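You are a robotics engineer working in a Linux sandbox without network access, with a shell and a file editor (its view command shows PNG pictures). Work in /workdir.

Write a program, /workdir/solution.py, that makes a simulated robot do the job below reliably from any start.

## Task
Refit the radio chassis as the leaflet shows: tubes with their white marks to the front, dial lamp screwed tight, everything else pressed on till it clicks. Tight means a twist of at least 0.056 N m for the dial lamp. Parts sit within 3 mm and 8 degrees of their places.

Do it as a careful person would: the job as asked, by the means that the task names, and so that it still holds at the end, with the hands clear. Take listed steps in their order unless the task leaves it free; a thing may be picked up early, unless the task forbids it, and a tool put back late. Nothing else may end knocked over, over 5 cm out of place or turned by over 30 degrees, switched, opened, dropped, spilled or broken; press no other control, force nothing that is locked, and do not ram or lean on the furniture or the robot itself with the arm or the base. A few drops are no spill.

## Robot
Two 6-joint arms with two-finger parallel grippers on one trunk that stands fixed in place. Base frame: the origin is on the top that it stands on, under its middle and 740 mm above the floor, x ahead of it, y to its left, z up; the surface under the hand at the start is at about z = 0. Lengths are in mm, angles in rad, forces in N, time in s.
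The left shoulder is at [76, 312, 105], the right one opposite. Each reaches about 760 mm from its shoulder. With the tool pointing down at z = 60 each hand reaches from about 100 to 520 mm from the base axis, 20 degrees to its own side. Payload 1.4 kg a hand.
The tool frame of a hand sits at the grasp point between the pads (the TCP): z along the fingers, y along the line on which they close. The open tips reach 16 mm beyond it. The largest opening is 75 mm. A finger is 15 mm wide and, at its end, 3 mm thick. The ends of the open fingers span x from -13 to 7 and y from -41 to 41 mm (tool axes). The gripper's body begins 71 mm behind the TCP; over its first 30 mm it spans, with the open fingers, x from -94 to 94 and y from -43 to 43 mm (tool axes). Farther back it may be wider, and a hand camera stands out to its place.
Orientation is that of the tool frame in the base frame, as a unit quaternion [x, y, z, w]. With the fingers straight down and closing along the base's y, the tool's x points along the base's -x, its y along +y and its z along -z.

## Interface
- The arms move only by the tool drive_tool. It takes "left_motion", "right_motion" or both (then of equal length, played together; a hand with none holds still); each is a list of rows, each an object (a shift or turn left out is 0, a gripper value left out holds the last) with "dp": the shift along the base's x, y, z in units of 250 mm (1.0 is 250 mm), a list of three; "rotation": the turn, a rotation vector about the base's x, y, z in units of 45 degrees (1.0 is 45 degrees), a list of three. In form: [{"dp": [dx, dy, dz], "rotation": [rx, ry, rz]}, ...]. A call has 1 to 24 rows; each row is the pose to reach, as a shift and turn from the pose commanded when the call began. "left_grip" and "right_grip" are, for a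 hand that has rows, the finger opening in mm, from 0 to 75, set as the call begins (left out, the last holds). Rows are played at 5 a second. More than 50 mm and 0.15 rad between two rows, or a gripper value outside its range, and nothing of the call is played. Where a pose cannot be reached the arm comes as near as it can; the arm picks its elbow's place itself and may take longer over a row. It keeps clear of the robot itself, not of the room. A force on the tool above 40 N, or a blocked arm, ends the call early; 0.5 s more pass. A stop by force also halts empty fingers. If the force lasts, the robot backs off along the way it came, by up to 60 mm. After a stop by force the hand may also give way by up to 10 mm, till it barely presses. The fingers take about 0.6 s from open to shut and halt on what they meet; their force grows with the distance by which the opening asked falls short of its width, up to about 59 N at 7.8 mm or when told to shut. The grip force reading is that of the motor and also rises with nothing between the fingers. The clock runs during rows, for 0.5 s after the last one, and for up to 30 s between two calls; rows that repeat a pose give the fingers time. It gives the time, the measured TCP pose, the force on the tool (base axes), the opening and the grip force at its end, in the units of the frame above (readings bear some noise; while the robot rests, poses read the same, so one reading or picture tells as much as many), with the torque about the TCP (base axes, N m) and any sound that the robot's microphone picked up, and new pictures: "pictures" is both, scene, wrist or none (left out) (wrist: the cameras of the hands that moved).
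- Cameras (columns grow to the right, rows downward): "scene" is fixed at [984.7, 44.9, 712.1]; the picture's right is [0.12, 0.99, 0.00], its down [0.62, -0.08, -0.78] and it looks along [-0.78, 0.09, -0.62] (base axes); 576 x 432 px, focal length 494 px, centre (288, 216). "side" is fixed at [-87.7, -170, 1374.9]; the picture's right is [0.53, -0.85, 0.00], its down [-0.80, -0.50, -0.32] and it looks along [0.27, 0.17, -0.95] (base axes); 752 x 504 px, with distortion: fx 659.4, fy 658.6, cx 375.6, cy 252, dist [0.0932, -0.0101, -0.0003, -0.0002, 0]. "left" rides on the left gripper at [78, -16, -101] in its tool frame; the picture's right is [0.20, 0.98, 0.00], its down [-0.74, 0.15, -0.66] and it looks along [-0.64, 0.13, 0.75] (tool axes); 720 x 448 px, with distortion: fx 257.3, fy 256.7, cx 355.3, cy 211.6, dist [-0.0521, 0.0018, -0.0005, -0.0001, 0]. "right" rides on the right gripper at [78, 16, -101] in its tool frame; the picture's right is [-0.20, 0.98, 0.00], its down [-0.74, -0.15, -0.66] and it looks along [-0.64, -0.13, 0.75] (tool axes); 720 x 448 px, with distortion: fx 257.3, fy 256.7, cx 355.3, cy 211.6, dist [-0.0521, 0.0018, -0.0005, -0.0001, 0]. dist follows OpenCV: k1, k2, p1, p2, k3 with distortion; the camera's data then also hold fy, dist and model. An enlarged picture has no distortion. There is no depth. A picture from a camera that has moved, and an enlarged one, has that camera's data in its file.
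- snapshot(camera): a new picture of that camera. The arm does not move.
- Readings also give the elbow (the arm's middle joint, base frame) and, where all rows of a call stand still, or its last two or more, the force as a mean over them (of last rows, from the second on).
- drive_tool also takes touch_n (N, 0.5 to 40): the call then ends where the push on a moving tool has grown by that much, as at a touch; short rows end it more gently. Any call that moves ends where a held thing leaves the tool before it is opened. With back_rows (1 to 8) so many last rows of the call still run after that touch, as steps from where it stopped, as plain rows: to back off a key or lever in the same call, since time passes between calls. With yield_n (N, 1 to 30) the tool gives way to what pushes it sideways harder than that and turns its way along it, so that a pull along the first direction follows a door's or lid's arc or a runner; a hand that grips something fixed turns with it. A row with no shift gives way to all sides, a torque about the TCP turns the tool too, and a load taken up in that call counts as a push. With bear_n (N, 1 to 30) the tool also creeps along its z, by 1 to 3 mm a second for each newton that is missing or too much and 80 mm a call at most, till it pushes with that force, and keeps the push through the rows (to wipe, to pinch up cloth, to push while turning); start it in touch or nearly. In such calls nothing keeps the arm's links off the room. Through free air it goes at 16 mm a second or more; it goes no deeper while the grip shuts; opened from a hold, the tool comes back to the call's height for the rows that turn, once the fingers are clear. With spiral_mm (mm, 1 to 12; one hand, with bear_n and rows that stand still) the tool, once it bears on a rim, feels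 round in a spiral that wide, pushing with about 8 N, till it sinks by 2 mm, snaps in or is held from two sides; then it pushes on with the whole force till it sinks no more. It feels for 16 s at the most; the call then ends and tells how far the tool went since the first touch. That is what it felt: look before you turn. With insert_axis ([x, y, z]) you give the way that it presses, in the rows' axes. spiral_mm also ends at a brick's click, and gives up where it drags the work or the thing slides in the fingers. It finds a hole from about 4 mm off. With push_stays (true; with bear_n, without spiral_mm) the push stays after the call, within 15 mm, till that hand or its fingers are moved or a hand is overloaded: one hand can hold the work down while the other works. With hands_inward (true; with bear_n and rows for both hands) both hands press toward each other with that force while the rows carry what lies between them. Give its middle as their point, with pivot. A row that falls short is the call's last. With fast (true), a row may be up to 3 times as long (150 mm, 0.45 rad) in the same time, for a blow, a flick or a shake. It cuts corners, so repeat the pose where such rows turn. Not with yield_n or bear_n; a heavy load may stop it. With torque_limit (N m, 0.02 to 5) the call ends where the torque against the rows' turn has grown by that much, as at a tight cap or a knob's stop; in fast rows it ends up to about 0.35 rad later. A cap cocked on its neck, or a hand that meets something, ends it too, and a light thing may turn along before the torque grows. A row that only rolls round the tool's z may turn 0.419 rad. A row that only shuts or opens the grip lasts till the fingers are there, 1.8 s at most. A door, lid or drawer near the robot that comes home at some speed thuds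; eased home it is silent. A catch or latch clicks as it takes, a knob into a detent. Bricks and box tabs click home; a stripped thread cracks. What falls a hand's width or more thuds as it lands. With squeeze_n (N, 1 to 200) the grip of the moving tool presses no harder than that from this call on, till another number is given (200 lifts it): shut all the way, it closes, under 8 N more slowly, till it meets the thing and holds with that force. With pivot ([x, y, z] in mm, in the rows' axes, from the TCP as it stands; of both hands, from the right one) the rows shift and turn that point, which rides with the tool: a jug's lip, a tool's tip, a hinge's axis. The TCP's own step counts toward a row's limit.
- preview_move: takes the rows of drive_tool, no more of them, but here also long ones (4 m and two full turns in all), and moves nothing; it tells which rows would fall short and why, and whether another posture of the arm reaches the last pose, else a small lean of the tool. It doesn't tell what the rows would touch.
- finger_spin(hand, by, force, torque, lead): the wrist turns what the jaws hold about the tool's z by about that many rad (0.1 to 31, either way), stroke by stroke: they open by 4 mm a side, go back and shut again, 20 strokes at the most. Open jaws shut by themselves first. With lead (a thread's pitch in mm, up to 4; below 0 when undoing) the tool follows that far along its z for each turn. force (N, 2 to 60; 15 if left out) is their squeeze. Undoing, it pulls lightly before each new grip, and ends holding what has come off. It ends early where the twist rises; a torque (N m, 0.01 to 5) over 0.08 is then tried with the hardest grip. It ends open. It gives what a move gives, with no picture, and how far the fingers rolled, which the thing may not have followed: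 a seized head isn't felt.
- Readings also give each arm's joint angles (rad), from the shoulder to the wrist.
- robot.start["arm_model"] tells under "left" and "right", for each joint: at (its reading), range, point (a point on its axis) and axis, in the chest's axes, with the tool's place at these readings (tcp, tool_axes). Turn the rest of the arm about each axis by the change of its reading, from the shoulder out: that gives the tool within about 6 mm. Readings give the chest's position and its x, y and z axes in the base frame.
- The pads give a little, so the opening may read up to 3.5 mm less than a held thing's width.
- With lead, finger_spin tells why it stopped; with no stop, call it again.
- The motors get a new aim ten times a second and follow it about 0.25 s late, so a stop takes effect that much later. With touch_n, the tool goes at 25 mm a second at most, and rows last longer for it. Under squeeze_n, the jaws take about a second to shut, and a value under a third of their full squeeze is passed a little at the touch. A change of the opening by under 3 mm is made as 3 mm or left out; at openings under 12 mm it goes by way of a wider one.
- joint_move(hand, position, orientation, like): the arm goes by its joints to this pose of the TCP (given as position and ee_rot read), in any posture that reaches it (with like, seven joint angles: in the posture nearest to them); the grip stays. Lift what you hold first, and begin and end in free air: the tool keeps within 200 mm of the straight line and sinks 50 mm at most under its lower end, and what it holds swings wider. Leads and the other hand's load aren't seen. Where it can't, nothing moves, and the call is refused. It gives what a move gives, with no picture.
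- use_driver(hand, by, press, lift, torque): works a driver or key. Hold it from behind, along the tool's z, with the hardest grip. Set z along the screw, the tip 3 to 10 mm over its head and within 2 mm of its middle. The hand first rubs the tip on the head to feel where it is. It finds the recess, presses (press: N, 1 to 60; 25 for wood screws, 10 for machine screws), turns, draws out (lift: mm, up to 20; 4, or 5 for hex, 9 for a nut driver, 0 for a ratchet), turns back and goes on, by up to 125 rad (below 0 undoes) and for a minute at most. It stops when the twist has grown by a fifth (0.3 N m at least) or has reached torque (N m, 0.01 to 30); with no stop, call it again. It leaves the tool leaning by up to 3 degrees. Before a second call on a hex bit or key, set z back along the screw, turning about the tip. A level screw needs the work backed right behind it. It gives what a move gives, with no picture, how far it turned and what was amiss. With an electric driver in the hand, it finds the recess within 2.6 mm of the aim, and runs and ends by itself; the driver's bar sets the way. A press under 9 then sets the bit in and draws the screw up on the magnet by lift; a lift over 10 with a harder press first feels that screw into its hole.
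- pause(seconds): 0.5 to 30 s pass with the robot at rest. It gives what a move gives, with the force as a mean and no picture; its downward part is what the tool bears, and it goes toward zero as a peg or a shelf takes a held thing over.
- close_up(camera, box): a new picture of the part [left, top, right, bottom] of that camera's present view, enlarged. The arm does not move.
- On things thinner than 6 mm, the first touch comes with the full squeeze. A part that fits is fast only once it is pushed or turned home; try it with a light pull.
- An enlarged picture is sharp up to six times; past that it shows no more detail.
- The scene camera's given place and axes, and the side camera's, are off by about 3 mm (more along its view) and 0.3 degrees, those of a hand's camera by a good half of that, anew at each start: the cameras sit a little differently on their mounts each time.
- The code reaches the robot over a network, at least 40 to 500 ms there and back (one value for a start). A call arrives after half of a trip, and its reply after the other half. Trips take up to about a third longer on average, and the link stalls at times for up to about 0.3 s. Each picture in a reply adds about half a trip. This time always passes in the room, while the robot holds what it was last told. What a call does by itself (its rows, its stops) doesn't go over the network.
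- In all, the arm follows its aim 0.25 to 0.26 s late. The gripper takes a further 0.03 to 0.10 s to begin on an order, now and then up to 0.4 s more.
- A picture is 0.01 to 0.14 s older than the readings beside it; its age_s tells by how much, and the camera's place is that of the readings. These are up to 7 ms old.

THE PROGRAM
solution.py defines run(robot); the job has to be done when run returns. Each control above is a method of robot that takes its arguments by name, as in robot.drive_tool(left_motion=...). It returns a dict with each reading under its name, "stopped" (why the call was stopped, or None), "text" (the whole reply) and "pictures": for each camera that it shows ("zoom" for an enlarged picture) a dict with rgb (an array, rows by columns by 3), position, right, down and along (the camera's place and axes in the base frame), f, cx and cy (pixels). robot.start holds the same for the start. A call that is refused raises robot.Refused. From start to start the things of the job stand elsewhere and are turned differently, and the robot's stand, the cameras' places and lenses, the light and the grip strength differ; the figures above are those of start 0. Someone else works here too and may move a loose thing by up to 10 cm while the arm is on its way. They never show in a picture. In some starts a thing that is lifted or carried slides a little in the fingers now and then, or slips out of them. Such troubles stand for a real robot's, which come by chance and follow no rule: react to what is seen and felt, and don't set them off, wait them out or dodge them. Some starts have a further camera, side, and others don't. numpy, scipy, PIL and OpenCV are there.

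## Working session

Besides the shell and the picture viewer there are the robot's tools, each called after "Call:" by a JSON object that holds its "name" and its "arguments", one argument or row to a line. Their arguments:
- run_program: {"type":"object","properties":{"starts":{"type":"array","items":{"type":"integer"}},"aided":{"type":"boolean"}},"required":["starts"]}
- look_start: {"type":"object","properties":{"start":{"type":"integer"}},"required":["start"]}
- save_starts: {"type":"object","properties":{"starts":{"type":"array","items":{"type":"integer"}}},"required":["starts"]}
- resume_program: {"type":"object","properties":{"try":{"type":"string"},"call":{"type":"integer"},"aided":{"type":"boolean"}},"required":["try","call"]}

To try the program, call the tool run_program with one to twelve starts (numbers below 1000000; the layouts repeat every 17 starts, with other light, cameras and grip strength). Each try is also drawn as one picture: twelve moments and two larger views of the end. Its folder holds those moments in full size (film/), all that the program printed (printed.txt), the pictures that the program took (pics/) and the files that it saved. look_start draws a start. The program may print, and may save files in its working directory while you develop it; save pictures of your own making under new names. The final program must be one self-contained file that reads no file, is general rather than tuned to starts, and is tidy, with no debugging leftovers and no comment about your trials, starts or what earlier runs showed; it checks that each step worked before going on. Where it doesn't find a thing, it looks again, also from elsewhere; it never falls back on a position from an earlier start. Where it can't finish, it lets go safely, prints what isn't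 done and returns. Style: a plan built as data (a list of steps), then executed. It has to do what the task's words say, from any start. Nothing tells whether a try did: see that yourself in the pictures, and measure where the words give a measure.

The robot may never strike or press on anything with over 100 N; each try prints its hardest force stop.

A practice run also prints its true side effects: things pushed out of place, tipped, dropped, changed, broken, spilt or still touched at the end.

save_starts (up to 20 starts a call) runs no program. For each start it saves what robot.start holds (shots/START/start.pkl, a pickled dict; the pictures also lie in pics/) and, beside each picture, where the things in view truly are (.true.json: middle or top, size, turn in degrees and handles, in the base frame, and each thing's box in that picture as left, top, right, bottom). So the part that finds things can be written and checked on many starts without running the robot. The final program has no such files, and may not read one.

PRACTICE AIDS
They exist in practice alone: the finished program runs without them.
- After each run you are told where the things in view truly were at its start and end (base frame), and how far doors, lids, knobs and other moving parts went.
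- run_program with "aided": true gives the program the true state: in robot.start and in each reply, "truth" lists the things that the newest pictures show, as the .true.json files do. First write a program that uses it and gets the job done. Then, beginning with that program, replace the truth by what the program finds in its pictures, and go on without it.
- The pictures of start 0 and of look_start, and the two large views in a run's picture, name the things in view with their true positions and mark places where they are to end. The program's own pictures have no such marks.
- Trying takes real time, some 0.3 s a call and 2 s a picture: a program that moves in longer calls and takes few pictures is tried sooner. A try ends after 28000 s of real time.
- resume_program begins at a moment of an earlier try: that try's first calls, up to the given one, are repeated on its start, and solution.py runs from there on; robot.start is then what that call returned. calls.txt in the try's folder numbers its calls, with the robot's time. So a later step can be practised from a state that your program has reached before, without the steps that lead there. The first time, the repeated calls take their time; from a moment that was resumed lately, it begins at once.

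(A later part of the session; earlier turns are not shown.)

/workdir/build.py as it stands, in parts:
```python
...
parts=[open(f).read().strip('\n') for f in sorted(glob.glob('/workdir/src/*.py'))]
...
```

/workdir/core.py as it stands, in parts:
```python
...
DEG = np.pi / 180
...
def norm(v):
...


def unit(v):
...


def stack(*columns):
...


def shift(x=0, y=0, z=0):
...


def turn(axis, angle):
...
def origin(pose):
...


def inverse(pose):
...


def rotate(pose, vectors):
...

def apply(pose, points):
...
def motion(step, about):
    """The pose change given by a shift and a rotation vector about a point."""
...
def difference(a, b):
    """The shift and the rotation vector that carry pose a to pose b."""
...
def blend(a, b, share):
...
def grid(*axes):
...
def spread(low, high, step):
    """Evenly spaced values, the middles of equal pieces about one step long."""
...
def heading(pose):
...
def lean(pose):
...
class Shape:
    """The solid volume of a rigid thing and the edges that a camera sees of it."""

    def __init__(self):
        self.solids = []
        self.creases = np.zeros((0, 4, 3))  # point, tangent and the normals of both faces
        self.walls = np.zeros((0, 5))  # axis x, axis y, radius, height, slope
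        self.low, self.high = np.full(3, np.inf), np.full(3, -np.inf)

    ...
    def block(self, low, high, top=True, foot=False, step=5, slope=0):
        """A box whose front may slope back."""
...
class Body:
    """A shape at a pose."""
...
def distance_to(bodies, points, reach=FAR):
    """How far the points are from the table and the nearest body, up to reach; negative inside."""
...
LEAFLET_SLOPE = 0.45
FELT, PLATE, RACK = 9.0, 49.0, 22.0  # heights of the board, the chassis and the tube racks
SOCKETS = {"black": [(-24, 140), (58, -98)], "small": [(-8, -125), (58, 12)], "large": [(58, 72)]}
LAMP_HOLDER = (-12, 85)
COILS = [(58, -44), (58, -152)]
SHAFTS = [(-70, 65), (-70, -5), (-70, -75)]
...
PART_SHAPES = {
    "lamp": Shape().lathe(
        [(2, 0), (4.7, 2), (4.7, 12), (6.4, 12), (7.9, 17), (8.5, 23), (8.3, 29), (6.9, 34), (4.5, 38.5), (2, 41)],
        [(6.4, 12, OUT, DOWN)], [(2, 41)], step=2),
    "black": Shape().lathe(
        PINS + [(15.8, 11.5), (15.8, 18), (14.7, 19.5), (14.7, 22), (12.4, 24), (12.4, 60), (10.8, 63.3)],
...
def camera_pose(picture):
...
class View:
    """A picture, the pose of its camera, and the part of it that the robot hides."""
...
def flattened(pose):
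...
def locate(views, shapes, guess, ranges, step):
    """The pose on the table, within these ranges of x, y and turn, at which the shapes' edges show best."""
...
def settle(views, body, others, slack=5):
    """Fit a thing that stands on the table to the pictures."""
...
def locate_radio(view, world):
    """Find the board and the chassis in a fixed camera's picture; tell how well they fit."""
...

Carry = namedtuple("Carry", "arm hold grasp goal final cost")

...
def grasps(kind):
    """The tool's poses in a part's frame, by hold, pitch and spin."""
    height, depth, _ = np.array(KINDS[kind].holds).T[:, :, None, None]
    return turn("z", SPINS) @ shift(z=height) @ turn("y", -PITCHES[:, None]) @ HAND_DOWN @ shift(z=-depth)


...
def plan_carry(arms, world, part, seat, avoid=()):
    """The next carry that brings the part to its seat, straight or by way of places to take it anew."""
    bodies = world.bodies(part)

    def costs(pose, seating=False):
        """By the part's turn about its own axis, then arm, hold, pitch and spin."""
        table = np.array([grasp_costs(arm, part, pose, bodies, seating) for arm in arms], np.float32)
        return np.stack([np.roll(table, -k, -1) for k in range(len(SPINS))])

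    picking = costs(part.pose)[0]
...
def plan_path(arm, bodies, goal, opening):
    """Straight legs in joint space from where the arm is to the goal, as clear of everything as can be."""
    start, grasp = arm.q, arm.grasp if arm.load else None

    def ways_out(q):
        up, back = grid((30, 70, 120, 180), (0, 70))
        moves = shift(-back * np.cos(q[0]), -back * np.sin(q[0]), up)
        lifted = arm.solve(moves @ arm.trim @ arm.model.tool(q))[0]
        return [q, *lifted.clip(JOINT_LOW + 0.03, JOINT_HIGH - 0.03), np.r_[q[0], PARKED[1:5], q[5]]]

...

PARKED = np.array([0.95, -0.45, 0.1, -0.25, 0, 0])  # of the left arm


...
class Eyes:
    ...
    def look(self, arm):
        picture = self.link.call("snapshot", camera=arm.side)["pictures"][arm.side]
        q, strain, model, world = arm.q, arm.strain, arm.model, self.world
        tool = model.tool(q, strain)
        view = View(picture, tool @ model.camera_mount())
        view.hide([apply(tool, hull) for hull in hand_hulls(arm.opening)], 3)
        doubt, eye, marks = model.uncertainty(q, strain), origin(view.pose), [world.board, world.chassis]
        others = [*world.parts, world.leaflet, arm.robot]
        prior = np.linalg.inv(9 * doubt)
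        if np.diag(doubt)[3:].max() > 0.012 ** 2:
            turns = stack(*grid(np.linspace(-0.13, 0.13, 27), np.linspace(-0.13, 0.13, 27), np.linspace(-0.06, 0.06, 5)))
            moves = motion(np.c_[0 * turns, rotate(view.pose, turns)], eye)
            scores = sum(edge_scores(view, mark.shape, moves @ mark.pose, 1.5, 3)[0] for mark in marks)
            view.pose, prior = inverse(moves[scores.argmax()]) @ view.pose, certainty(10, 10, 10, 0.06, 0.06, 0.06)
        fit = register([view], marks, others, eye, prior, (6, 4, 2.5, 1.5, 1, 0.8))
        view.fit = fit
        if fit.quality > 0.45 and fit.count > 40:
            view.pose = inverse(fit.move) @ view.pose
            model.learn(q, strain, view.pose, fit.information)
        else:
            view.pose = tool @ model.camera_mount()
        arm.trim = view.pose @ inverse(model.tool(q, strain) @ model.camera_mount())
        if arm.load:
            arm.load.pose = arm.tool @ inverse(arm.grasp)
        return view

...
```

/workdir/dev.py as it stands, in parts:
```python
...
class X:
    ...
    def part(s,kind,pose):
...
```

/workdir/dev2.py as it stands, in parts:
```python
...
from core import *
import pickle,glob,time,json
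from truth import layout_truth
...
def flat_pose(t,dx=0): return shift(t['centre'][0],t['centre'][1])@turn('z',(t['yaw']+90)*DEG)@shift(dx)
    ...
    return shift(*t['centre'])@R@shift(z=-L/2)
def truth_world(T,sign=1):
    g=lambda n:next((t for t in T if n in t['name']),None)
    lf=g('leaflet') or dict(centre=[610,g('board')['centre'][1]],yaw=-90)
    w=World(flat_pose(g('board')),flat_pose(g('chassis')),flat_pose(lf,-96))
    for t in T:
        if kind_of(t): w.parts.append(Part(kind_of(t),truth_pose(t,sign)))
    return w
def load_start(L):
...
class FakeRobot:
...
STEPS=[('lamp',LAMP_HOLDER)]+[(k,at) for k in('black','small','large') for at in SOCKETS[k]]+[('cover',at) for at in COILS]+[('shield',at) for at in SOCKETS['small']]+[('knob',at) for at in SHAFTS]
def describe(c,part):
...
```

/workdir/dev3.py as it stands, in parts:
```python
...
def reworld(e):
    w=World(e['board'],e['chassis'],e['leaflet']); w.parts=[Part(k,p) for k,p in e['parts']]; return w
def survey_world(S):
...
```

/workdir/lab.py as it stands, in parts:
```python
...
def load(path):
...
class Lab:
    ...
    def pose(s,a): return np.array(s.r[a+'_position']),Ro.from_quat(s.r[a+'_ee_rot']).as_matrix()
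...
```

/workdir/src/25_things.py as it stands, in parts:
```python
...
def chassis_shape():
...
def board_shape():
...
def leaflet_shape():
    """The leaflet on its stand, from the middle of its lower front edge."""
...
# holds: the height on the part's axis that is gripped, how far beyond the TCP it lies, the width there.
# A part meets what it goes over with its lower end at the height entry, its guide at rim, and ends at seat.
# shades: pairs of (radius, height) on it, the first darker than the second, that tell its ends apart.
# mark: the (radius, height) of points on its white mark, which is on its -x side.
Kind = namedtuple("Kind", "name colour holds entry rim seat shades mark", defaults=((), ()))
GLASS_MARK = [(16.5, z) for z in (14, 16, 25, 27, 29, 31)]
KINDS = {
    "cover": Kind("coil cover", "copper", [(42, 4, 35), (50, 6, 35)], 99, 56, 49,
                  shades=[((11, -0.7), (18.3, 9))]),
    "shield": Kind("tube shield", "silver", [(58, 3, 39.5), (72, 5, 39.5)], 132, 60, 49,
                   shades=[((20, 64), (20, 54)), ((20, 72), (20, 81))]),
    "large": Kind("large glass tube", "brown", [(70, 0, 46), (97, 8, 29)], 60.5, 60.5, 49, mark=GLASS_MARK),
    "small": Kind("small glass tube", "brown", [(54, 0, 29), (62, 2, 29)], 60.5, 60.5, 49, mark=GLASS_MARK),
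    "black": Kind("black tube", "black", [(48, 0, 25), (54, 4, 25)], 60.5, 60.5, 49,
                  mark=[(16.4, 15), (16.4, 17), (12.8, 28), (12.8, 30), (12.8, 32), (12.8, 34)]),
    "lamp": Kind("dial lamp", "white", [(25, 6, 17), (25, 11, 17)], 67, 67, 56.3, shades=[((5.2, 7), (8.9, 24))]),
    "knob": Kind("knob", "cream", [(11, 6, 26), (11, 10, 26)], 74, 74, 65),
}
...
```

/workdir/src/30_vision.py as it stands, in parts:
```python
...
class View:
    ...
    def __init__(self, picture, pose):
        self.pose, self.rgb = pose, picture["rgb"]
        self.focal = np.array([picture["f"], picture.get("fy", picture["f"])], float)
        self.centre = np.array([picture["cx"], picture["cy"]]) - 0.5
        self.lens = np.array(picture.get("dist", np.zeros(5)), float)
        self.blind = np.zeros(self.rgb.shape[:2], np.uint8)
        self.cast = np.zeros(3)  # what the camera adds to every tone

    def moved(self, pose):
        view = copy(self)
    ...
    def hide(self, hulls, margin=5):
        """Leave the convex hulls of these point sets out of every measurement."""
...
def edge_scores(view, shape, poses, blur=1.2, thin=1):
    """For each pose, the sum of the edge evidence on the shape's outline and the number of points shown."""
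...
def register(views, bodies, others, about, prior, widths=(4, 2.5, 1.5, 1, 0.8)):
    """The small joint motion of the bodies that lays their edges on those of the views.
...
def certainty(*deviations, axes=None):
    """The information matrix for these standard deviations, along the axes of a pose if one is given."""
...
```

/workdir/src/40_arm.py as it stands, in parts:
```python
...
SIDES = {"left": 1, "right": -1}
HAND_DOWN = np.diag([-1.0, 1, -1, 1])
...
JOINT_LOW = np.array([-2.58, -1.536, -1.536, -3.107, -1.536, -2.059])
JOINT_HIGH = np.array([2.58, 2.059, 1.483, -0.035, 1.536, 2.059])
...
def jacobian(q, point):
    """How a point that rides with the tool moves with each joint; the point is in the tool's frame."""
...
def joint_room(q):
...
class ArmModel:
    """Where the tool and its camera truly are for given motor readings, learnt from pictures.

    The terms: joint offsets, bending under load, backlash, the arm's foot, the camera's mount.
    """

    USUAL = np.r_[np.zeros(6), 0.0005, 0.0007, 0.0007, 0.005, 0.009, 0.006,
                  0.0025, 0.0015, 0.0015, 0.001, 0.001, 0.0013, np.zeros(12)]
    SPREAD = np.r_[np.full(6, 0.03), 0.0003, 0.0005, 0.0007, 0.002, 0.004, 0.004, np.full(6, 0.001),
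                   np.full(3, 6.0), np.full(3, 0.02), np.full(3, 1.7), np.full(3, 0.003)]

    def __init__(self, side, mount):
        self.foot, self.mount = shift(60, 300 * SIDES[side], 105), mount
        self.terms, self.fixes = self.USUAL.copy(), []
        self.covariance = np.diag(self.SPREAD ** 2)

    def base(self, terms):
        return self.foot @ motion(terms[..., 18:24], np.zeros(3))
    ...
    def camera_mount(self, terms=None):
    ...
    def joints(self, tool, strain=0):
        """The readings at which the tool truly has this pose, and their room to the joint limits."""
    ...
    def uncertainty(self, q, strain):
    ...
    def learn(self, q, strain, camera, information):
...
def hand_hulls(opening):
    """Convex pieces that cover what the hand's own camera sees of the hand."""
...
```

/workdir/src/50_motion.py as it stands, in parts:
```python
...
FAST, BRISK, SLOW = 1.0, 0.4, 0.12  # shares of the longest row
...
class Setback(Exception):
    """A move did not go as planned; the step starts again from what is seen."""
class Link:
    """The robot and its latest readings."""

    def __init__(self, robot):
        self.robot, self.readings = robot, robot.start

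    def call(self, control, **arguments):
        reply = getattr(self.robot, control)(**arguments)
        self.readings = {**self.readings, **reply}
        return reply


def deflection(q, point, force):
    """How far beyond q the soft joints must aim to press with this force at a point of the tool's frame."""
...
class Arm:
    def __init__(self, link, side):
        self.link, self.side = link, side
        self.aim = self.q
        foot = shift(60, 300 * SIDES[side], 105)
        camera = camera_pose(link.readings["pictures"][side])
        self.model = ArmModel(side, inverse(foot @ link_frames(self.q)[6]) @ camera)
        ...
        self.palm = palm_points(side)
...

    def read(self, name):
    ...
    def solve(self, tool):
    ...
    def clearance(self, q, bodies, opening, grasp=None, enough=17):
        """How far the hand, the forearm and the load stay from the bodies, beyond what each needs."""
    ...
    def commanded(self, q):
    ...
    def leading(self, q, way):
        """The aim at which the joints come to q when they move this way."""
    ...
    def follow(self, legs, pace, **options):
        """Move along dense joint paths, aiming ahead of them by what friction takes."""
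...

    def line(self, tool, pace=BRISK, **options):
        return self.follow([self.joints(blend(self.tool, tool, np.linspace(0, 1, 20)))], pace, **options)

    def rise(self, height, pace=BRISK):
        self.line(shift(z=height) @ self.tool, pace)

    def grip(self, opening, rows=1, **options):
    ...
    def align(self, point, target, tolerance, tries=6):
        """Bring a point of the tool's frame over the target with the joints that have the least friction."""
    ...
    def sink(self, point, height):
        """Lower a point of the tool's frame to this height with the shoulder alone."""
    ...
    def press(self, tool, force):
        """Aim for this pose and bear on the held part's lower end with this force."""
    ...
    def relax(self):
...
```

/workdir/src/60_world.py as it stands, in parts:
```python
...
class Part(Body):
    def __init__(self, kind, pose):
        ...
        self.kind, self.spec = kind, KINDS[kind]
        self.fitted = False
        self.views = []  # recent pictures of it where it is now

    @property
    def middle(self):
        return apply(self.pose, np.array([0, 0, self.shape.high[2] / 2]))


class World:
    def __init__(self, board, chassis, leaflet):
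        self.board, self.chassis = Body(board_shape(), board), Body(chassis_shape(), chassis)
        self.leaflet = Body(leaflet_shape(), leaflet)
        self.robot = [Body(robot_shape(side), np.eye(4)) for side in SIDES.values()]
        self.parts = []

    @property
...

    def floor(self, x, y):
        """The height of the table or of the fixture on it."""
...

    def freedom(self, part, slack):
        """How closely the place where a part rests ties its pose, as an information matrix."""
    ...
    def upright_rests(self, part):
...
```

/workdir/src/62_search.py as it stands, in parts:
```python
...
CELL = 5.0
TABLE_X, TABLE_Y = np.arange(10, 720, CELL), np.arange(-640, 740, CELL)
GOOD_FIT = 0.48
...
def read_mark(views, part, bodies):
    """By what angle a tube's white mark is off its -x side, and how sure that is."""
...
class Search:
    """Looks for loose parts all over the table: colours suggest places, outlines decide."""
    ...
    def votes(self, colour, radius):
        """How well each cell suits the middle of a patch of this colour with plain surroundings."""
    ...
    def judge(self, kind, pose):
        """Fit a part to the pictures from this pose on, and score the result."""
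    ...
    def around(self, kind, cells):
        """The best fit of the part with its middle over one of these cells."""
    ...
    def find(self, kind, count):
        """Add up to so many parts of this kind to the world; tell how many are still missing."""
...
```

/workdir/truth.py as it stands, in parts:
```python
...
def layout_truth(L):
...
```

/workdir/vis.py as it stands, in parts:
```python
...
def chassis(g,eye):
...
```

```bash
cd /workdir && cat > t41.py <<'EOF'
from dev3 import *
import sys
for L in range(17):
    W=truth_world(layout_truth(L)); d=inverse(W.board.pose)@W.leaflet.pose; c=inverse(W.board.pose)@W.chassis.pose
    print(L,'leaflet in board',origin(d).round(),round(heading(d)/DEG),'abs',origin(W.leaflet.pose).round(),round(heading(W.leaflet.pose)/DEG),'chassis',origin(c).round(1),round(heading(c)/DEG,1))
for S in range(12):
    V,w=survey_world(S); st=load_start(S); T=w.leaflet.pose.copy()
    fixed=[View(st['pictures']['scene'],camera_pose(st['pictures']['scene']))]
    o='%d'%S
    for name,views in(('scene',fixed),('wrist',V),('both',V+fixed)):
        t=time.time()
        w.leaflet.pose=locate(views,[w.leaflet.shape],w.board.pose@shift(210,0),(110,330,0.4),10)
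        f=settle(views,w.leaflet,[w.board,w.chassis]); d=difference(T,w.leaflet.pose)
        o+=' | %s q%.2f n%d %4.0f %4.0f %4.1f t%.0f'%(name,f.quality,f.count,d[0],d[1],d[5]/DEG,time.time()-t)
    print(o,flush=True)
EOF
python3 t41.py
```

```text
0 leaflet in board [ 196. -119.    0.] -5 abs [521.  13.   0.] -3 chassis [8.1 2.7 0. ] 2.0
1 leaflet in board [164. -41.   0.] 1 abs [512.  89.   0.] 2 chassis [12.   0.8  0. ] 0.0
2 leaflet in board [167.  29.   0.] -2 abs [522. 164.   0.] -3 chassis [12.   0.2  0. ] -0.0
3 leaflet in board [174.   0.   0.] 0 abs [514. 130.   0.] 0 chassis [12.  0.  0.] 0.0
4 leaflet in board [224.   0.   0.] 0 abs [514. 130.   0.] 0 chassis [11.  1.  0.] 0.0
5 leaflet in board [184. -21.   0.] 1 abs [525.  10.   0.] -2 chassis [12.  -0.4  0. ] -0.0
6 leaflet in board [167.  18.   0.] -2 abs [519. 105.   0.] -1 chassis [12.  -0.2  0. ] 0.0
7 leaflet in board [182. -50.   0.] 0 abs [524. -19.   0.] -1 chassis [12.   0.2  0. ] -0.0
8 leaflet in board [172.  44.   0.] 2 abs [512. -26.   0.] 2 chassis [12.  0.  0.] 0.0
9 leaflet in board [176.   0.   0.] 0 abs [514. 102.   0.] 0 chassis [12.  0.  0.] 0.0
10 leaflet in board [170. -58.   0.] 1 abs [515.  91.   0.] 1 chassis [12.  1.  0.] 0.0
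11 leaflet in board [168.  47.   0.] 3 abs [517. 147.   0.] 3 chassis [12.  0.  0.] 0.0
12 leaflet in board [186. -70.   0.] 0 abs [476. 110.   0.] 0 chassis [12.  0.  0.] 0.0
13 leaflet in board [189. -12.   0.] 1 abs [529.  18.   0.] 1 chassis [12.  0.  0.] 0.0
14 leaflet in board [175.  53.   0.] 0 abs [515. 233.   0.] 0 chassis [12.  0.  0.] 0.0
15 leaflet in board [174.   0.   0.] 0 abs [514. 230.   0.] 0 chassis [12.  0.  0.] 0.0
16 leaflet in board [159. -76.   0.] 2 abs [516. -34.   0.] 2 chassis [12.  0.  0.] 0.0
0 | scene q0.32 n35  -86  167  5.6 t0 | wrist q0.62 n236    1   -1 -0.8 t4 | both q0.58 n270    1   -1 -0.8 t5
1 | scene q0.64 n118   31    7 -0.3 t0 | wrist q0.70 n248    0    3  0.1 t4 | both q0.61 n320    0    3  0.1 t5
2 | scene q0.50 n118   44  -13 -0.2 t0 | wrist q0.48 n210    4  105  0.8 t4 | both q0.56 n326    1   -0  0.8 t5
3 | scene q0.57 n59   -1   88  3.2 t0 | wrist q0.62 n256   -0    2  0.4 t4 | both q0.62 n315    0    2  0.4 t5
4 | scene q0.47 n35  -32  -51 19.1 t0 | wrist q0.61 n256    4    1 -0.9 t4 | both q0.61 n286    5    1 -0.8 t4
5 | scene q0.44 n118   23  -22  0.4 t0 | wrist q0.63 n317   -0   -3  0.3 t4 | both q0.51 n435   -0   -3  0.4 t5
6 | scene q0.50 n118   37   19 -0.1 t0 | wrist q0.60 n279    3   -1 -0.0 t4 | both q0.54 n397    4   -1 -0.1 t4
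7 | scene q0.52 n118    1    3 -0.2 t0 | wrist q0.63 n269    1   -2  0.3 t4 | both q0.57 n387    1   -2  0.2 t4
8 | scene q0.45 n118   40   20 -0.9 t0 | wrist q0.55 n193    6    2 -2.3 t4 | both q0.52 n318    5    2 -2.2 t5
9 | scene q0.37 n36  -28  -59 20.2 t0 | wrist q0.67 n234    1   -1 -0.3 t4 | both q0.67 n269    1   -1 -0.2 t5
10 | scene q0.42 n55  -30  -33 17.2 t0 | wrist q0.58 n294   -0   -0 -0.2 t5 | both q0.54 n329    1    1 -0.7 t5
11 | scene q0.87 n35   28   -2 -0.5 t0 | wrist q0.62 n187    1   -2 -0.6 t4 | both q0.54 n227    2   -2 -1.1 t5
```

```bash
cd /workdir && grep -n "finger_spin" -r runs/014_start*/calls.txt | head; ls runs/014_start2; grep -n "finger_spin\|lamp" runs/014_start2/log.txt | head -30; python3 - <<'EOF'
import pickle
L=pickle.load(open('/workdir/runs/014_start2/log.pkl','rb'))
for e in L:
    if e['control']=='finger_spin': print(e['args']); print(e['text'][:900]); print([t for t in e['state'].get('truth',[]) if 'lamp' in t['name']])
EOF
```

```text
runs/014_start13/calls.txt:39:39 114.4 s finger_spin
runs/014_start13/calls.txt:42:42 179.3 s finger_spin
runs/014_start13/calls.txt:45:45 192.9 s finger_spin
calls.txt
film
film.png
log.pkl
log.txt
pics
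printed.txt
solution.py
views.pkl
y-5.png
y-75.png
y65.png
z-5.png
z-75.png
z65.png
```

```bash
cd /workdir && cat runs/014_start13/solution.py; cat runs/014_start13/printed.txt | tail -20; tail -32 runs/014_start13/log.txt | cut -c1-330; python3 - <<'EOF'
import pickle
L=pickle.load(open('/workdir/runs/014_start13/log.pkl','rb'))
for e in L:
    if e['control']=='finger_spin': print(e['args']); print(e['text'][:1200]); print([t for t in e['state'].get('truth',[]) if 'lamp' in t['name']])
EOF
```

```text
import sys,os; sys.path.insert(0,'/workdir')
from dev3 import *
def bring(job,kind,at):
    c,p=choose(job,kind,at); a=c.arm
    job.take(p,c); report(job,a,p,c.goal,'lifted')
    job.travel(a,a.solve(shift(z=lift_of(p,c.goal,True))@c.goal@a.grasp)[0]); job.eyes.check_load(a); report(job,a,p,c.goal,'gate')
    return c,p,a
def push(job,a,p,goal,forces):
    for F in forces:
        r=a.press(goal@a.grasp,(0,0,-F)); report(job,a,p,goal,'F%d'%F)
        if r.get('heard'): return True
def go(job):
    S=start_no()
    survey(job,('left',) if S in(13,30,64) else ('left','right'))
    if S==13:
        c,p,a=bring(job,'lamp',LAMP_HOLDER)
        print('miss',job.hover(a,c.goal,67)); report(job,a,p,c.goal,'hover'); zoom(job,a,'z0')
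        a.sink(a.tip,62); report(job,a,p,c.goal,'sunk'); push(job,a,p,c.goal,(3,)); job.eyes.check_load(a); report(job,a,p,c.goal,'seen'); zoom(job,a,'z1')
        for i in range(3):
            r=job.link.call('finger_spin',hand=a.side,by=12.0,force=15,torque=0.075,lead=1.8); print(r['text'][-700:]); a.aim=a.q
            job.eyes.look(a); report(job,a,p,c.goal,'spun'); print(origin(a.tool),a.q/DEG); zoom(job,a,'z2_%d'%i)
    if S==30:
        for kind,at in STEPS[1:6]:
            c,p,a=bring(job,kind,at)
            print('miss',job.hover(a,c.goal,60.5)); report(job,a,p,c.goal,'hover')
            a.sink(a.tip,56); report(job,a,p,c.goal,'sunk'); ok=push(job,a,p,c.goal,(6,12,18,24,30))
            job.eyes.check_load(a); report(job,a,p,c.goal,'seen'); a.relax(); job.release(a,c.hold[2]); p.pose=c.goal; p.fitted=True; job.eyes.check(a,p); report(job,a,p,c.goal,'left')
    if S==64:
        for kind,at in (STEPS[1],STEPS[3]):
            c,p,a=bring(job,kind,at)
            for dx,dy,yw in ((2,0,0),(0,3,0),(-4,0,0),(0,0,7),(0,0,-14),(0,0,25),(0,-1.5,0)):
                print('=====',dx,dy,yw); g=c.goal@shift(dx,dy)@turn('z',yw*DEG)
                job.hover(a,g,60.5); report(job,a,p,c.goal,'hover')
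                a.sink(a.tip,56); report(job,a,p,c.goal,'sunk'); ok=push(job,a,p,g,(8,20))
                job.eyes.check_load(a); report(job,a,p,c.goal,'seen')
                if dy==-1.5: break
                a.relax()
                for F in (10,20,30):
                    if origin(p.pose)[2]>57: break
                    a.press(shift(z=8)@a.tool,(0,0,F)); report(job,a,p,c.goal,'pull%d'%F)
                a.line(shift(z=28)@c.goal@a.grasp)
            a.relax(); job.release(a,c.hold[2]); p.pose=c.goal; p.fitted=True
    if S==2:
        for kind,at in STEPS[10:]:
            c,p,a=bring(job,kind,at)
            print('miss',job.hover(a,c.goal,74)); report(job,a,p,c.goal,'hover'); zoom(job,a,'z%d'%at[1])
            a.sink(a.tip,70); report(job,a,p,c.goal,'sunk'); ok=push(job,a,p,c.goal,(6,12,18,24,30))
            job.eyes.check_load(a); report(job,a,p,c.goal,'seen'); a.relax(); job.release(a,c.hold[2]); p.fitted=True; job.eyes.check(a,p); report(job,a,p,c.goal,'left'); zoom(job,a,'y%d'%at[1])
run=logged(go)
fingers rolled: 5.969
strokes: 7
stopped: the twist at the wrist rose to the torque asked for
43 t179 look left q0.74 n693 [-0.7 -1.2 -0.3] [ 0.1  0.1 -0.5]
  43 spun     [ 0.8  0.2 -9.7] [  -0.6    1.2 -100.5] F [-0.8 -0.3  0.2] w 46.1 | truth-est (array([-1.2, -0.1, 11.2]), 77.0, 0, -147.0)
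[339.98 114.48  78.19] [-32.49  24.81  -5.2  -19.3    0.62  -5.9 ]
   [44 t179 close_up] 2.19 times; it has an f, cx and cy of its own
   [45 t193 finger_spin] fingers rolled: 0.0 | strokes: 2 | stopped: the twist at the wrist rose to the torque asked for
[-0.01, -0.02, -0.05]
left_grip_width: 26.5
left_gripper_force: 0.0
left_joint angles: [0.579, 0.433, 0.0, 1.48, 1.234, 1.567, 0.033]
left_elbow: [168.9, 228.0, 345.0]
right_position: [181.1, -473.5, 260.3]
right_ee_rot: [0.44, 0.846, -0.144, 0.265]
right_ft_force: [-0.7, -1.2, 1.2]
right_mean force: [-0.03, 0.05, 0.07]
right_ft_torque: [0.01, 0.02, 0.02]
right_grip_width: 75.0
right_gripper_force: 0.0
right_joint angles: [-0.949, -0.468, 0.0, 1.682, 1.316, 1.587, 0.005]
right_elbow: [1.9, -219.0, 341.0]
chest position: [-0.1, 0.0, 105.1]
chest axes: [[1.0, 0.0, 0.0], [0.0, 1.0, 0.0], [0.0, 0.0, 1.0]]
fingers rolled: 0.0
strokes: 2
stopped: the twist at the wrist rose to the torque asked for
46 t193 look left q0.73 n652 [-0.1 -0.1 -0. ] [-0.1  0.1 -0. ]
  46 spun     [ 0.7  0.6 -9.8] [  -0.3    1.3 -105.2] F [1.4 0.1 0.8] w 26.5 | truth-est (array([-1. , -0.3, 11.3]), 77.0, 0, -148.0)
[339.75 114.78  78.12] [-33.17  24.81  -5.2  -19.3    0.22  -1.89]
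   [47 t193 close_up] 2.19 times; it has an f, cx and cy of its own
cpu 2.265006302
{'hand': 'left', 'by': 12.0, 'force': 15, 'torque': 0.075, 'lead': 1.8}
clock: 114.4
left_position: [339.9, 113.4, 93.3]
left_ee_rot: [0.343, 0.939, 0.008, 0.0]
left_ft_force: [-1.4, 1.0, -0.6]
left_mean force: [-1.67, 1.43, -0.66]
left_ft_torque: [-0.01, -0.01, 0.04]
left_grip_width: 74.7
left_gripper_force: 0.0
left_joint angles: [0.609, 0.426, 0.0, 1.433, 1.286, 1.587, -0.093]
left_elbow: [166.0, 226.1, 344.9]
right_position: [180.9, -473.3, 260.1]
right_ee_rot: [0.441, 0.846, -0.143, 0.263]
right_ft_force: [-0.5, -0.3, 1.1]
right_mean force: [0.52, -0.08, 0.21]
right_ft_torque: [0.03, 0.03, -0.07]
right_grip_width: 75.0
right_gripper_force: 0.1
right_joint angles: [-0.949, -0.466, 0.0, 1.681, 1.318, 1.588, 0.007]
right_elbow: [2.2, -220.2, 340.9]
chest position: [-0.1, 0.0, 105.1]
chest axes: [[1.0, 0.0, 0.0], [0.0, 1.0, 0.0], [0.0, 0.0, 1.0]]
fingers rolled: 4.835
strokes: 4
[{'name': 'dial lamp', 'centre': [340.0, 115.0, 79.0], 'size': [17.0, 17.0, 41.0], 'yaw': 159.0, 'tilt': 0, 'foot_top_z': [58.0, 99.0]}]
{'hand': 'left', 'by': 12.0, 'force': 15, 'torque': 0.075, 'lead': 1.8}
clock: 179.3
left_position: [340.5, 114.0, 78.9]
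left_ee_rot: [0.23, 0.973, -0.003, -0.004]
left_ft_force: [-0.8, -0.3, 0.2]
left_mean force: [0.07, -0.12, 0.23]
left_ft_torque: [-0.01, -0.05, 0.03]
left_grip_width: 46.1
left_gripper_force: 0.1
left_joint angles: [0.567, 0.433, 0.0, 1.48, 1.234, 1.56, 0.103]
left_elbow: [169.9, 230.1, 344.7]
right_position: [181.1, -473.5, 260.2]
right_ee_rot: [0.44, 0.846, -0.144, 0.264]
right_ft_force: [0.7, -0.2, 0.1]
right_mean force: [0.22, 0.11, 0.22]
right_ft_torque: [0.02, -0.02, -0.04]
right_grip_width: 75.0
right_gripper_force: 0.1
right_joint angles: [-0.949, -0.468, 0.0, 1.682, 1.316, 1.587, 0.005]
right_elbow: [1.9, -219.0, 341.0]
chest position: [-0.1, 0.0, 105.1]
chest axes: [[1.0, 0.0, 0.0], [0.0, 1.0, 0.0], [0.0, 0.0, 1.0]]
fingers rolled: 5.969
strokes: 7
stopped: the twist at the wrist rose to the torque asked for
[{'name': 'dial lamp', 'centre': [340.0, 115.0, 77.0], 'size': [17.0, 17.0, 41.0], 'yaw': -147.0, 'tilt': 0, 'foot_top_z': [57.0, 98.0]}]
{'hand': 'left', 'by': 12.0, 'force': 15, 'torque': 0.075, 'lead': 1.8}
clock: 192.9
left_position: [340.2, 113.8, 78.9]
left_ee_rot: [0.27, 0.963, -0.001, -0.004]
left_ft_force: [1.4, 0.1, 0.8]
left_mean force: [0.32, 0.13, 0.12]
left_ft_torque: [-0.01, -0.02, -0.05]
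left_grip_width: 26.5
left_gripper_force: 0.0
left_joint angles: [0.579, 0.433, 0.0, 1.48, 1.234, 1.567, 0.033]
left_elbow: [168.9, 228.0, 345.0]
right_position: [181.1, -473.5, 260.3]
right_ee_rot: [0.44, 0.846, -0.144, 0.265]
right_ft_force: [-0.7, -1.2, 1.2]
right_mean force: [-0.03, 0.05, 0.07]
right_ft_torque: [0.01, 0.02, 0.02]
right_grip_width: 75.0
right_gripper_force: 0.0
right_joint angles: [-0.949, -0.468, 0.0, 1.682, 1.316, 1.587, 0.005]
right_elbow: [1.9, -219.0, 341.0]
chest position: [-0.1, 0.0, 105.1]
chest axes: [[1.0, 0.0, 0.0], [0.0, 1.0, 0.0], [0.0, 0.0, 1.0]]
fingers rolled: 0.0
strokes: 2
stopped: the twist at the wrist rose to the torque asked for
[{'name': 'dial lamp', 'centre': [340.0, 115.0, 77.0], 'size': [17.0, 17.0, 41.0], 'yaw': -148.0, 'tilt': 0, 'foot_top_z': [57.0, 98.0]}]
```

```bash
cd /workdir && cp -r src src_ctx4 && python3 - <<'EOF'
import re
def sub(f,a,b,n=1):
    s=open(f).read(); assert s.count(a)>=1,(f,a); open(f,'w').write(s.replace(a,b)) 
# things: gates
sub('src/25_things.py','''# A part meets what it goes over with its lower end at the height entry, its guide at rim, and ends at seat.
''','''# gates: the heights at which its lower end meets something to go over or into; seat: where that end rests.
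''')
sub('src/25_things.py','holds entry rim seat shades','holds gates seat shades')
sub('src/25_things.py','35)], 99, 56, 49','35)], (99, 56), 49')
sub('src/25_things.py','39.5)], 132, 60, 49','39.5)], (132, 82, 60), 49')
sub('src/25_things.py','60.5, 60.5, 49','(60.5,), 49')
sub('src/25_things.py','67, 67, 56.3','(67,), 56.3')
sub('src/25_things.py','74, 74, 65','(74,), 65')
sub('src/25_things.py','"name colour holds','"name count colour holds')
for n,c in (('coil cover',2),('tube shield',2),('large glass tube',1),('small glass tube',2),('black tube',2),('dial lamp',1),('knob',3)):
    sub('src/25_things.py','Kind("%s", '%n,'Kind("%s", %d, '%(n,c))
sub('src/40_arm.py','np.full(3, 6.0), np.full(3, 0.02)','10, 10, 6, np.full(3, 0.02)')
sub('src/50_motion.py','''        self.robot, self.readings = robot, robot.start

    def call(self, control, **arguments):
        reply = getattr(self.robot, control)(**arguments)
        self.readings = {**self.readings, **reply}
''','''        self.robot, self.readings, self.sounds = robot, robot.start, ""

    def call(self, control, **arguments):
        try:
            reply = getattr(self.robot, control)(**arguments)
        except self.robot.Refused as refusal:
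            raise Setback(f"{control} was refused: {refusal}") from refusal
        self.readings = {**self.readings, **reply}
        self.sounds += str(reply.get("heard", ""))
''')
sub('src/50_motion.py','''    """The robot and its latest readings."""''','''    """The robot, its latest readings and what it has heard."""''')
sub('src/60_world.py','''        self.fitted = False
        self.views = []  # recent pictures of it where it is now
''','''        self.views = []  # recent pictures of it where it is now
        self.inspected = False  # seen from close by since it last moved
        self.keyed = False  # its pose also tells where its mark is
        self.fitted = False
        self.poor_grasps = []  # arms and grasps with which it could not be brought home
''')
sub('src/60_world.py','''    def __init__(self, board, chassis, leaflet):
        self.board, self.chassis = Body(board_shape(), board), Body(chassis_shape(), chassis)
        self.leaflet = Body(leaflet_shape(), leaflet)
''','''    def __init__(self):
        not_found_yet = shift(x=5000)
        self.board, self.chassis, self.leaflet = (
            Body(shape(), not_found_yet) for shape in (board_shape, chassis_shape, leaflet_shape))
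''')
sub('src/60_world.py','''    def floor(self, x, y):''','''    def loose(self, kind=None):
        return [part for part in self.parts if not part.fitted and kind in (None, part.kind)]

    def missing(self, kind):
        return KINDS[kind].count - sum(part.kind == kind for part in self.parts)

    def seat(self, kind, place):
        return self.chassis.pose @ shift(*place, KINDS[kind].seat)

    def floor(self, x, y):''')
sub('dev2.py',"w=World(flat_pose(g('board')),flat_pose(g('chassis')),flat_pose(lf,-96))","w=mkworld(flat_pose(g('board')),flat_pose(g('chassis')),flat_pose(lf,-96))")
sub('dev2.py',"def truth_world(","def mkworld(b,c,l):\n    w=World(); w.board.pose,w.chassis.pose,w.leaflet.pose=b,c,l; return w\ndef truth_world(")
sub('dev3.py',"w=World(e['board']","w=mkworld(e['board']")
EOF
grep -n "heard" runs/013_start30/log.txt | head -3; python3 - <<'EOF'
import pickle
L=pickle.load(open('/workdir/runs/013_start30/log.pkl','rb'))
print([ (e['n'],e['state'].get('heard')) for e in L if 'heard' in e['state']], L[-1]['state'].keys())
EOF
cat t20.py
```

```text
29:   [33 t48 drive_tool] heard: snap
59:   [58 t77 drive_tool] heard: snap
85:   [81 t107 drive_tool] heard: snap
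[(33, 'snap'), (58, 'snap'), (81, 'snap'), (109, 'snap'), (134, 'snap')] dict_keys(['stopped', 'taken', 'truth'])
from dev2 import *
import sys
for L in map(int,sys.argv[2:]):
    w=truth_world(layout_truth(L),int(sys.argv[1])); link=Link(FakeRobot(load_start(L))); arms=[Arm(link,s) for s in SIDES]
    print('=== L',L)
    for kind,at in STEPS:
        seat=w.chassis.pose@shift(*at,KINDS[kind].seat); t0=time.time()
        opts=[(plan_carry(arms,w,p,seat),p) for p in w.parts if p.kind==kind and not p.fitted]
        c,p=min(opts,key=lambda o:o[0].cost if o[0] else 1e9)
        for i in range(5):
            if c is None: print(kind,at,'NO PLAN',p.middle); break
            print('%-6s'%kind,'%.1fs'%(time.time()-t0),describe(c,p)); p.pose=c.goal
            if c.final: break
            c=plan_carry(arms,w,p,seat)
        p.pose=seat; p.fitted=True
```

```bash
cd /workdir && cat > src/65_plan.py <<'EOF'
# ---------------------------------------------------------------- choosing grasps and paths

PITCHES = np.arange(-140, 141, 10) * DEG  # between the tool and the part's axis; above 0 the camera sees its side
SPINS = np.arange(24) * 15 * DEG
FINGER_GAP = 5  # room between an open finger and the part
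CARRY_COST = 4.0
PUSHES = (6, 12, 18, 24, 30)
PARKED = np.array([0.95, -0.45, 0.1, -0.25, 0, 0])  # of the left arm

Carry = namedtuple("Carry", "arm hold grasp goal final cost")


@lru_cache(None)
def grasps(kind):
    """The tool's poses in a part's frame, by hold, pitch and spin."""
    height, depth, _ = np.array(KINDS[kind].holds).T[:, :, None, None]
    return turn("z", SPINS) @ shift(z=height) @ turn("y", -PITCHES[:, None]) @ HAND_DOWN @ shift(z=-depth)


def lift_of(part, pose):
    """How far above this pose the part, or the open hand around it, starts and ends a journey."""
    if lean(pose) > 45 * DEG:
        return 42
    on_chassis = origin(pose)[2] > PLATE - 3
    return max(part.shape.high[2] - part.spec.holds[0][0] + 25, on_chassis * (part.spec.gates[0] + 20 - origin(pose)[2]))


def hand_costs(arm, world, part, poses, holding, opening, push=0):
    """How awkward it is to hold the part at these poses with these grasps; infinite where it cannot be done."""
    tools = poses @ holding
    lift = lift_of(part, poses.reshape(-1, 4, 4)[0])
    (q, _), room = arm.model.joints(shift(z=[[0], [lift]]) @ tools)
    pressing = q + deflection(q, origin(inverse(holding)), (0, 0, -push))
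    room = np.minimum(room.min(0), joint_room(pressing) + 0.04)
    usable = (room > (0.01 if arm.load else 0.04)) & (tools[:, 2, 2] < -0.3)
    costs = np.where(usable, 0.5 * (1 + tools[:, 2, 2]) + (np.maximum(0.25 - room, 0) / 0.2) ** 2, np.inf)
    if usable.any():
        gap = arm.clearance(q[usable], world.bodies(part), opening, enough=7)
        costs[usable] += np.where(gap > (-3 if arm.load else 0), 2 * (np.maximum(7 - gap, 0) / 7) ** 2, np.inf)
    for other, tool in world.failed_tools:
        costs += 3 * (other is arm) * (norm(tools[:, :3] - tool[:3]) < (20, 20, 20)).all(-1) * (
            norm(difference(tool, tools)[:, 3:]) < 25 * DEG)
    return costs


def grasp_costs(arm, world, part, pose, seating=False):
    """The cost of each grasp of the part at this pose, by hold, pitch and spin."""
    table = grasps(part.kind)
    costs = np.full(table.shape[:3], np.inf)
    for hold, (_, _, width) in enumerate(part.spec.holds):
        down = (pose @ table[hold])[..., 2, 2] < -0.3
        costs[hold][down] = 0.2 * hold + hand_costs(
            arm, world, part, pose, table[hold][down], width + 2 * FINGER_GAP, seating * PUSHES[-1])
    return costs + seating * ((PITCHES[:, None] - 15 * DEG) / (25 * DEG)) ** 2


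def plan_carry(arms, world, part, seat):
    """The next carry that brings the part to its seat, straight or by way of places to take it anew."""
    def costs(pose, seating=False):
        """By the part's turn about its own axis, then arm, hold, pitch and spin."""
        table = np.array([grasp_costs(arm, world, part, pose, seating) for arm in arms], np.float32)
        return np.stack([np.roll(table, -k, -1) for k in range(len(SPINS))])

    picking = costs(part.pose)[0]
    placing = costs(seat, True)[:1 if part.keyed else None]
    onward, goals = placing.min(0), seat @ turn("z", SPINS[placing.argmin(0)])
    final = np.full(onward.shape, origin(seat)[2] > RACK)
    for carries, rests in enumerate([world.upright_rests, world.lying_rests, world.upright_rests], 1):
        if np.isinf(picking).all() or (picking + onward).min() < CARRY_COST * carries + 2:
            break
        before, rests = onward.copy(), rests(part)
        detours = [(norm(origin(rest) - part.middle) + norm(origin(rest) - origin(seat))) / 1000 for rest in rests]
        for tried, i in enumerate(np.argsort(detours)):
            table = costs(rests[i])
            table += (table + before).min((1, 2, 3, 4), keepdims=True) + CARRY_COST + detours[i]
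            better = table.min(0) < onward
            onward[better], final[better] = table.min(0)[better], False
            goals[better] = rests[i] @ turn("z", SPINS[table.argmin(0)[better]])
            if (picking + onward).min() < CARRY_COST * carries + 1 + 0.1 * tried:
                break
    total = picking + onward
    best = np.unravel_index(total.argmin(), total.shape)
    return Carry(arms[best[0]], part.spec.holds[best[1]], grasps(part.kind)[best[1:]], goals[best], final[best],
                 total[best])


def replan_carry(world, carry):
    """The carry, with another goal if it has none or the part has slid so that its goal is out of reach."""
    arm, part, spins = carry.arm, carry.arm.load, turn("z", SPINS)

    def choices():
        if carry.goal is not None:
            yield carry.goal[None], carry.final
        if carry.final and not part.keyed:
            yield carry.goal @ spins, True
        for rests in (world.upright_rests, world.lying_rests):
            for rest in sorted(rests(part), key=lambda rest: norm(origin(rest) - part.middle)):
                yield rest @ spins, False

    for goals, final in choices():
        costs = hand_costs(arm, world, part, goals, arm.grasp, carry.hold[2] + 2 * FINGER_GAP, final * PUSHES[-1])
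        if np.isfinite(costs.min()):
            return carry._replace(goal=goals[costs.argmin()], final=final)
    raise Setback(f"there is no place in reach for the {part.spec.name}")


def plan_twist(arms, world, part):
    """The arm and the grasp along the part's axis that leave the wrist the most room to roll both ways."""
    holding, options = grasps(part.kind)[-1, np.abs(PITCHES).argmin()], []
    for arm in arms:
        costs = hand_costs(arm, world, part, part.pose, holding, part.spec.holds[-1][2] + 2 * FINGER_GAP)
        costs += np.abs(arm.model.joints(part.pose @ holding)[0][:, 5])
        options.append(Carry(arm, part.spec.holds[-1], holding[costs.argmin()], part.pose, True, costs.min()))
    return min(options, key=lambda carry: carry.cost)


def plan_path(arm, bodies, goal, opening):
    """Straight legs in joint space from where the arm is to the goal, as clear of everything as can be."""
    start, grasp = arm.q, arm.grasp if arm.load else None

    def ways_out(q):
        up, back = grid((30, 70, 120, 180), (0, 70))
        moves = shift(-back * np.cos(q[0]), -back * np.sin(q[0]), up)
        lifted = arm.solve(moves @ arm.trim @ arm.model.tool(q))[0]
        return [q, *lifted.clip(JOINT_LOW + 0.03, JOINT_HIGH - 0.03), np.r_[q[0], PARKED[1:5], q[5]]]

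    def dense(a, b):
        return np.linspace(a, b, 2 + int(np.abs(b - a) @ (500, 450, 400, 300, 230, 110) / 14))

    ends = np.array([start, goal])
    end_points, end_gaps = origin(arm.model.tool(ends)), arm.clearance(ends, bodies, opening, grasp)

    @lru_cache(None)
    def shortfall(i, j):
        path = dense(stops[i], stops[j])
        away = norm(origin(arm.model.tool(path))[:, None] - end_points)
        wanted = np.minimum((end_gaps - 2 + 0.25 * away).min(1), 16)
        return max(0, (wanted - arm.clearance(path, bodies, opening, grasp)).max())

    stops = ways_out(start) + ways_out(goal)
    count = len(stops) // 2
    routes = [[(a, b) for a, b in ((0, i), (i, count + j), (count + j, count)) if a != b]
              for i in range(count) for j in range(count)]
    routes.sort(key=lambda route: sum(len(dense(stops[a], stops[b])) + 3 for a, b in route))
    route = next((route for route in routes if not any(shortfall(*leg) for leg in route)), None)
    route = route or min(routes, key=lambda route: max(shortfall(*leg) for leg in route))
    if max(shortfall(*leg) for leg in route) > 12:
        raise Setback("there is no free path")
    return [dense(stops[a], stops[b]) for a, b in route]


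def plan_viewpoint(arm, bodies, unseen, target, distance, way, earlier):
    """The cost and the joint angles of a look at the target about this way, unlike the earlier views."""
    bearing, tilt, roll, scale = grid(spread(0, 2 * np.pi, 0.5), np.arange(0, 61, 12) * DEG,
                                      spread(0, 2 * np.pi, 0.4), (0.8, 1, 1.25))
    tools = turn("z", bearing) @ turn("y", -tilt) @ turn("z", roll - bearing) @ HAND_DOWN
    cameras = tools @ arm.model.camera_mount()
    sight = rotate(cameras, unit(np.array([[0, -0.35, 1]])))[:, 0]
    tools[:, :3, 3] = target - distance * scale[:, None] * sight - origin(cameras)
    q, room = arm.model.joints(tools)
    cost = 3 * (1 - sight @ unit(np.array(way))) + np.abs(scale - 1) + 0.15 * np.abs(q - arm.q).max(1)
    for view in earlier:
        cost += 1.5 * np.exp(-(norm(unit(target - origin(view.pose)) - sight) / 0.35) ** 2)
    best = np.argsort(np.where(room > 0.08, cost, np.inf))[:min(300, (room > 0.08).sum())]
    if len(best):
        rays = target - sight[best, None] * np.linspace(0.2 * distance, 0.8 * distance, 16)[:, None]
        free = arm.clearance(q[best], [*bodies, *unseen], 75) > 15
        free &= distance_to([*bodies, arm.robot], rays, 4).min(1) > 3
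        if free.any():
            return cost[best[free][0]], q[best[free][0]]
    return np.inf, None
EOF
cat > src/70_sight.py <<'EOF'
# ---------------------------------------------------------------- looking

WIDE = (6, 4, 2.5, 1.5, 1, 0.8)
CLOSE = (3, 2, 1.5, 1, 0.8)
POOR_FIT = 0.35


class Eyes:
    """Takes pictures and keeps the arms and the world in step with them."""

    def __init__(self, link, world):
        self.link, self.world = link, world

    def picture(self, camera):
        picture = self.link.call("snapshot", camera=camera)["pictures"][camera]
        return View(picture, camera_pose(picture))

    def look(self, arm):
        """A view from the hand's camera, placed by the edges of the board and the chassis."""
        view, model = self.picture(arm.side), arm.model
        tool = model.tool(arm.q, arm.strain)
        view.pose, view.posture = tool @ model.camera_mount(), (arm, arm.q, arm.strain)
        view.hide([apply(tool, hull) for hull in hand_hulls(arm.opening)], 3)
        doubt = model.uncertainty(arm.q, arm.strain)
        if np.diag(doubt)[3:].max() > 0.012 ** 2:
            turns = stack(*grid(spread(-0.135, 0.135, 0.01), spread(-0.135, 0.135, 0.01), spread(-0.075, 0.075, 0.03)))
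            moves = motion(np.c_[0 * turns, rotate(view.pose, turns)], origin(view.pose))
            scores = sum(edge_scores(view, mark.shape, moves @ mark.pose, 1.5, 3)[0] for mark in self.world.radio)
            self.place(view, inverse(moves[scores.argmax()]) @ view.pose, certainty(10, 10, 10, 0.06, 0.06, 0.06))
        else:
            self.place(view, view.pose, np.linalg.inv(9 * doubt))
        arm.trim = view.pose @ inverse(model.tool(arm.q, arm.strain) @ model.camera_mount())
        if arm.load:
            arm.load.pose = arm.tool @ inverse(arm.grasp)
        return view

    def place(self, view, guess, prior):
        """Find the view's pose from a guess, and let its arm learn from it."""
        (arm, q, strain), world = view.posture, self.world
        others = [*world.parts, world.leaflet, arm.robot]
        fit = register([view.moved(guess)], world.radio, others, origin(guess), prior, WIDE)
        view.placed = fit.quality > 0.45 and fit.count > 40
        if view.placed:
            view.pose = inverse(fit.move) @ guess
            arm.model.learn(q, strain, view.pose, fit.information)
            arm.robot.pose = shift(*arm.model.terms[18:20])
        return fit

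    def recalibrate(self, views):
        """Correct the board's pose beside the chassis, and then the views and what the arms have learnt."""
        (board, chassis), loose = self.world.radio, certainty(8, 8, 8, 0.03, 0.03, 0.03)
        information, pull, about = certainty(10, 10, 0.01, 1e-5, 1e-5, 0.03), np.zeros(6), origin(board.pose)
        for view in views:
            view.posture[0].model.fixes.clear()
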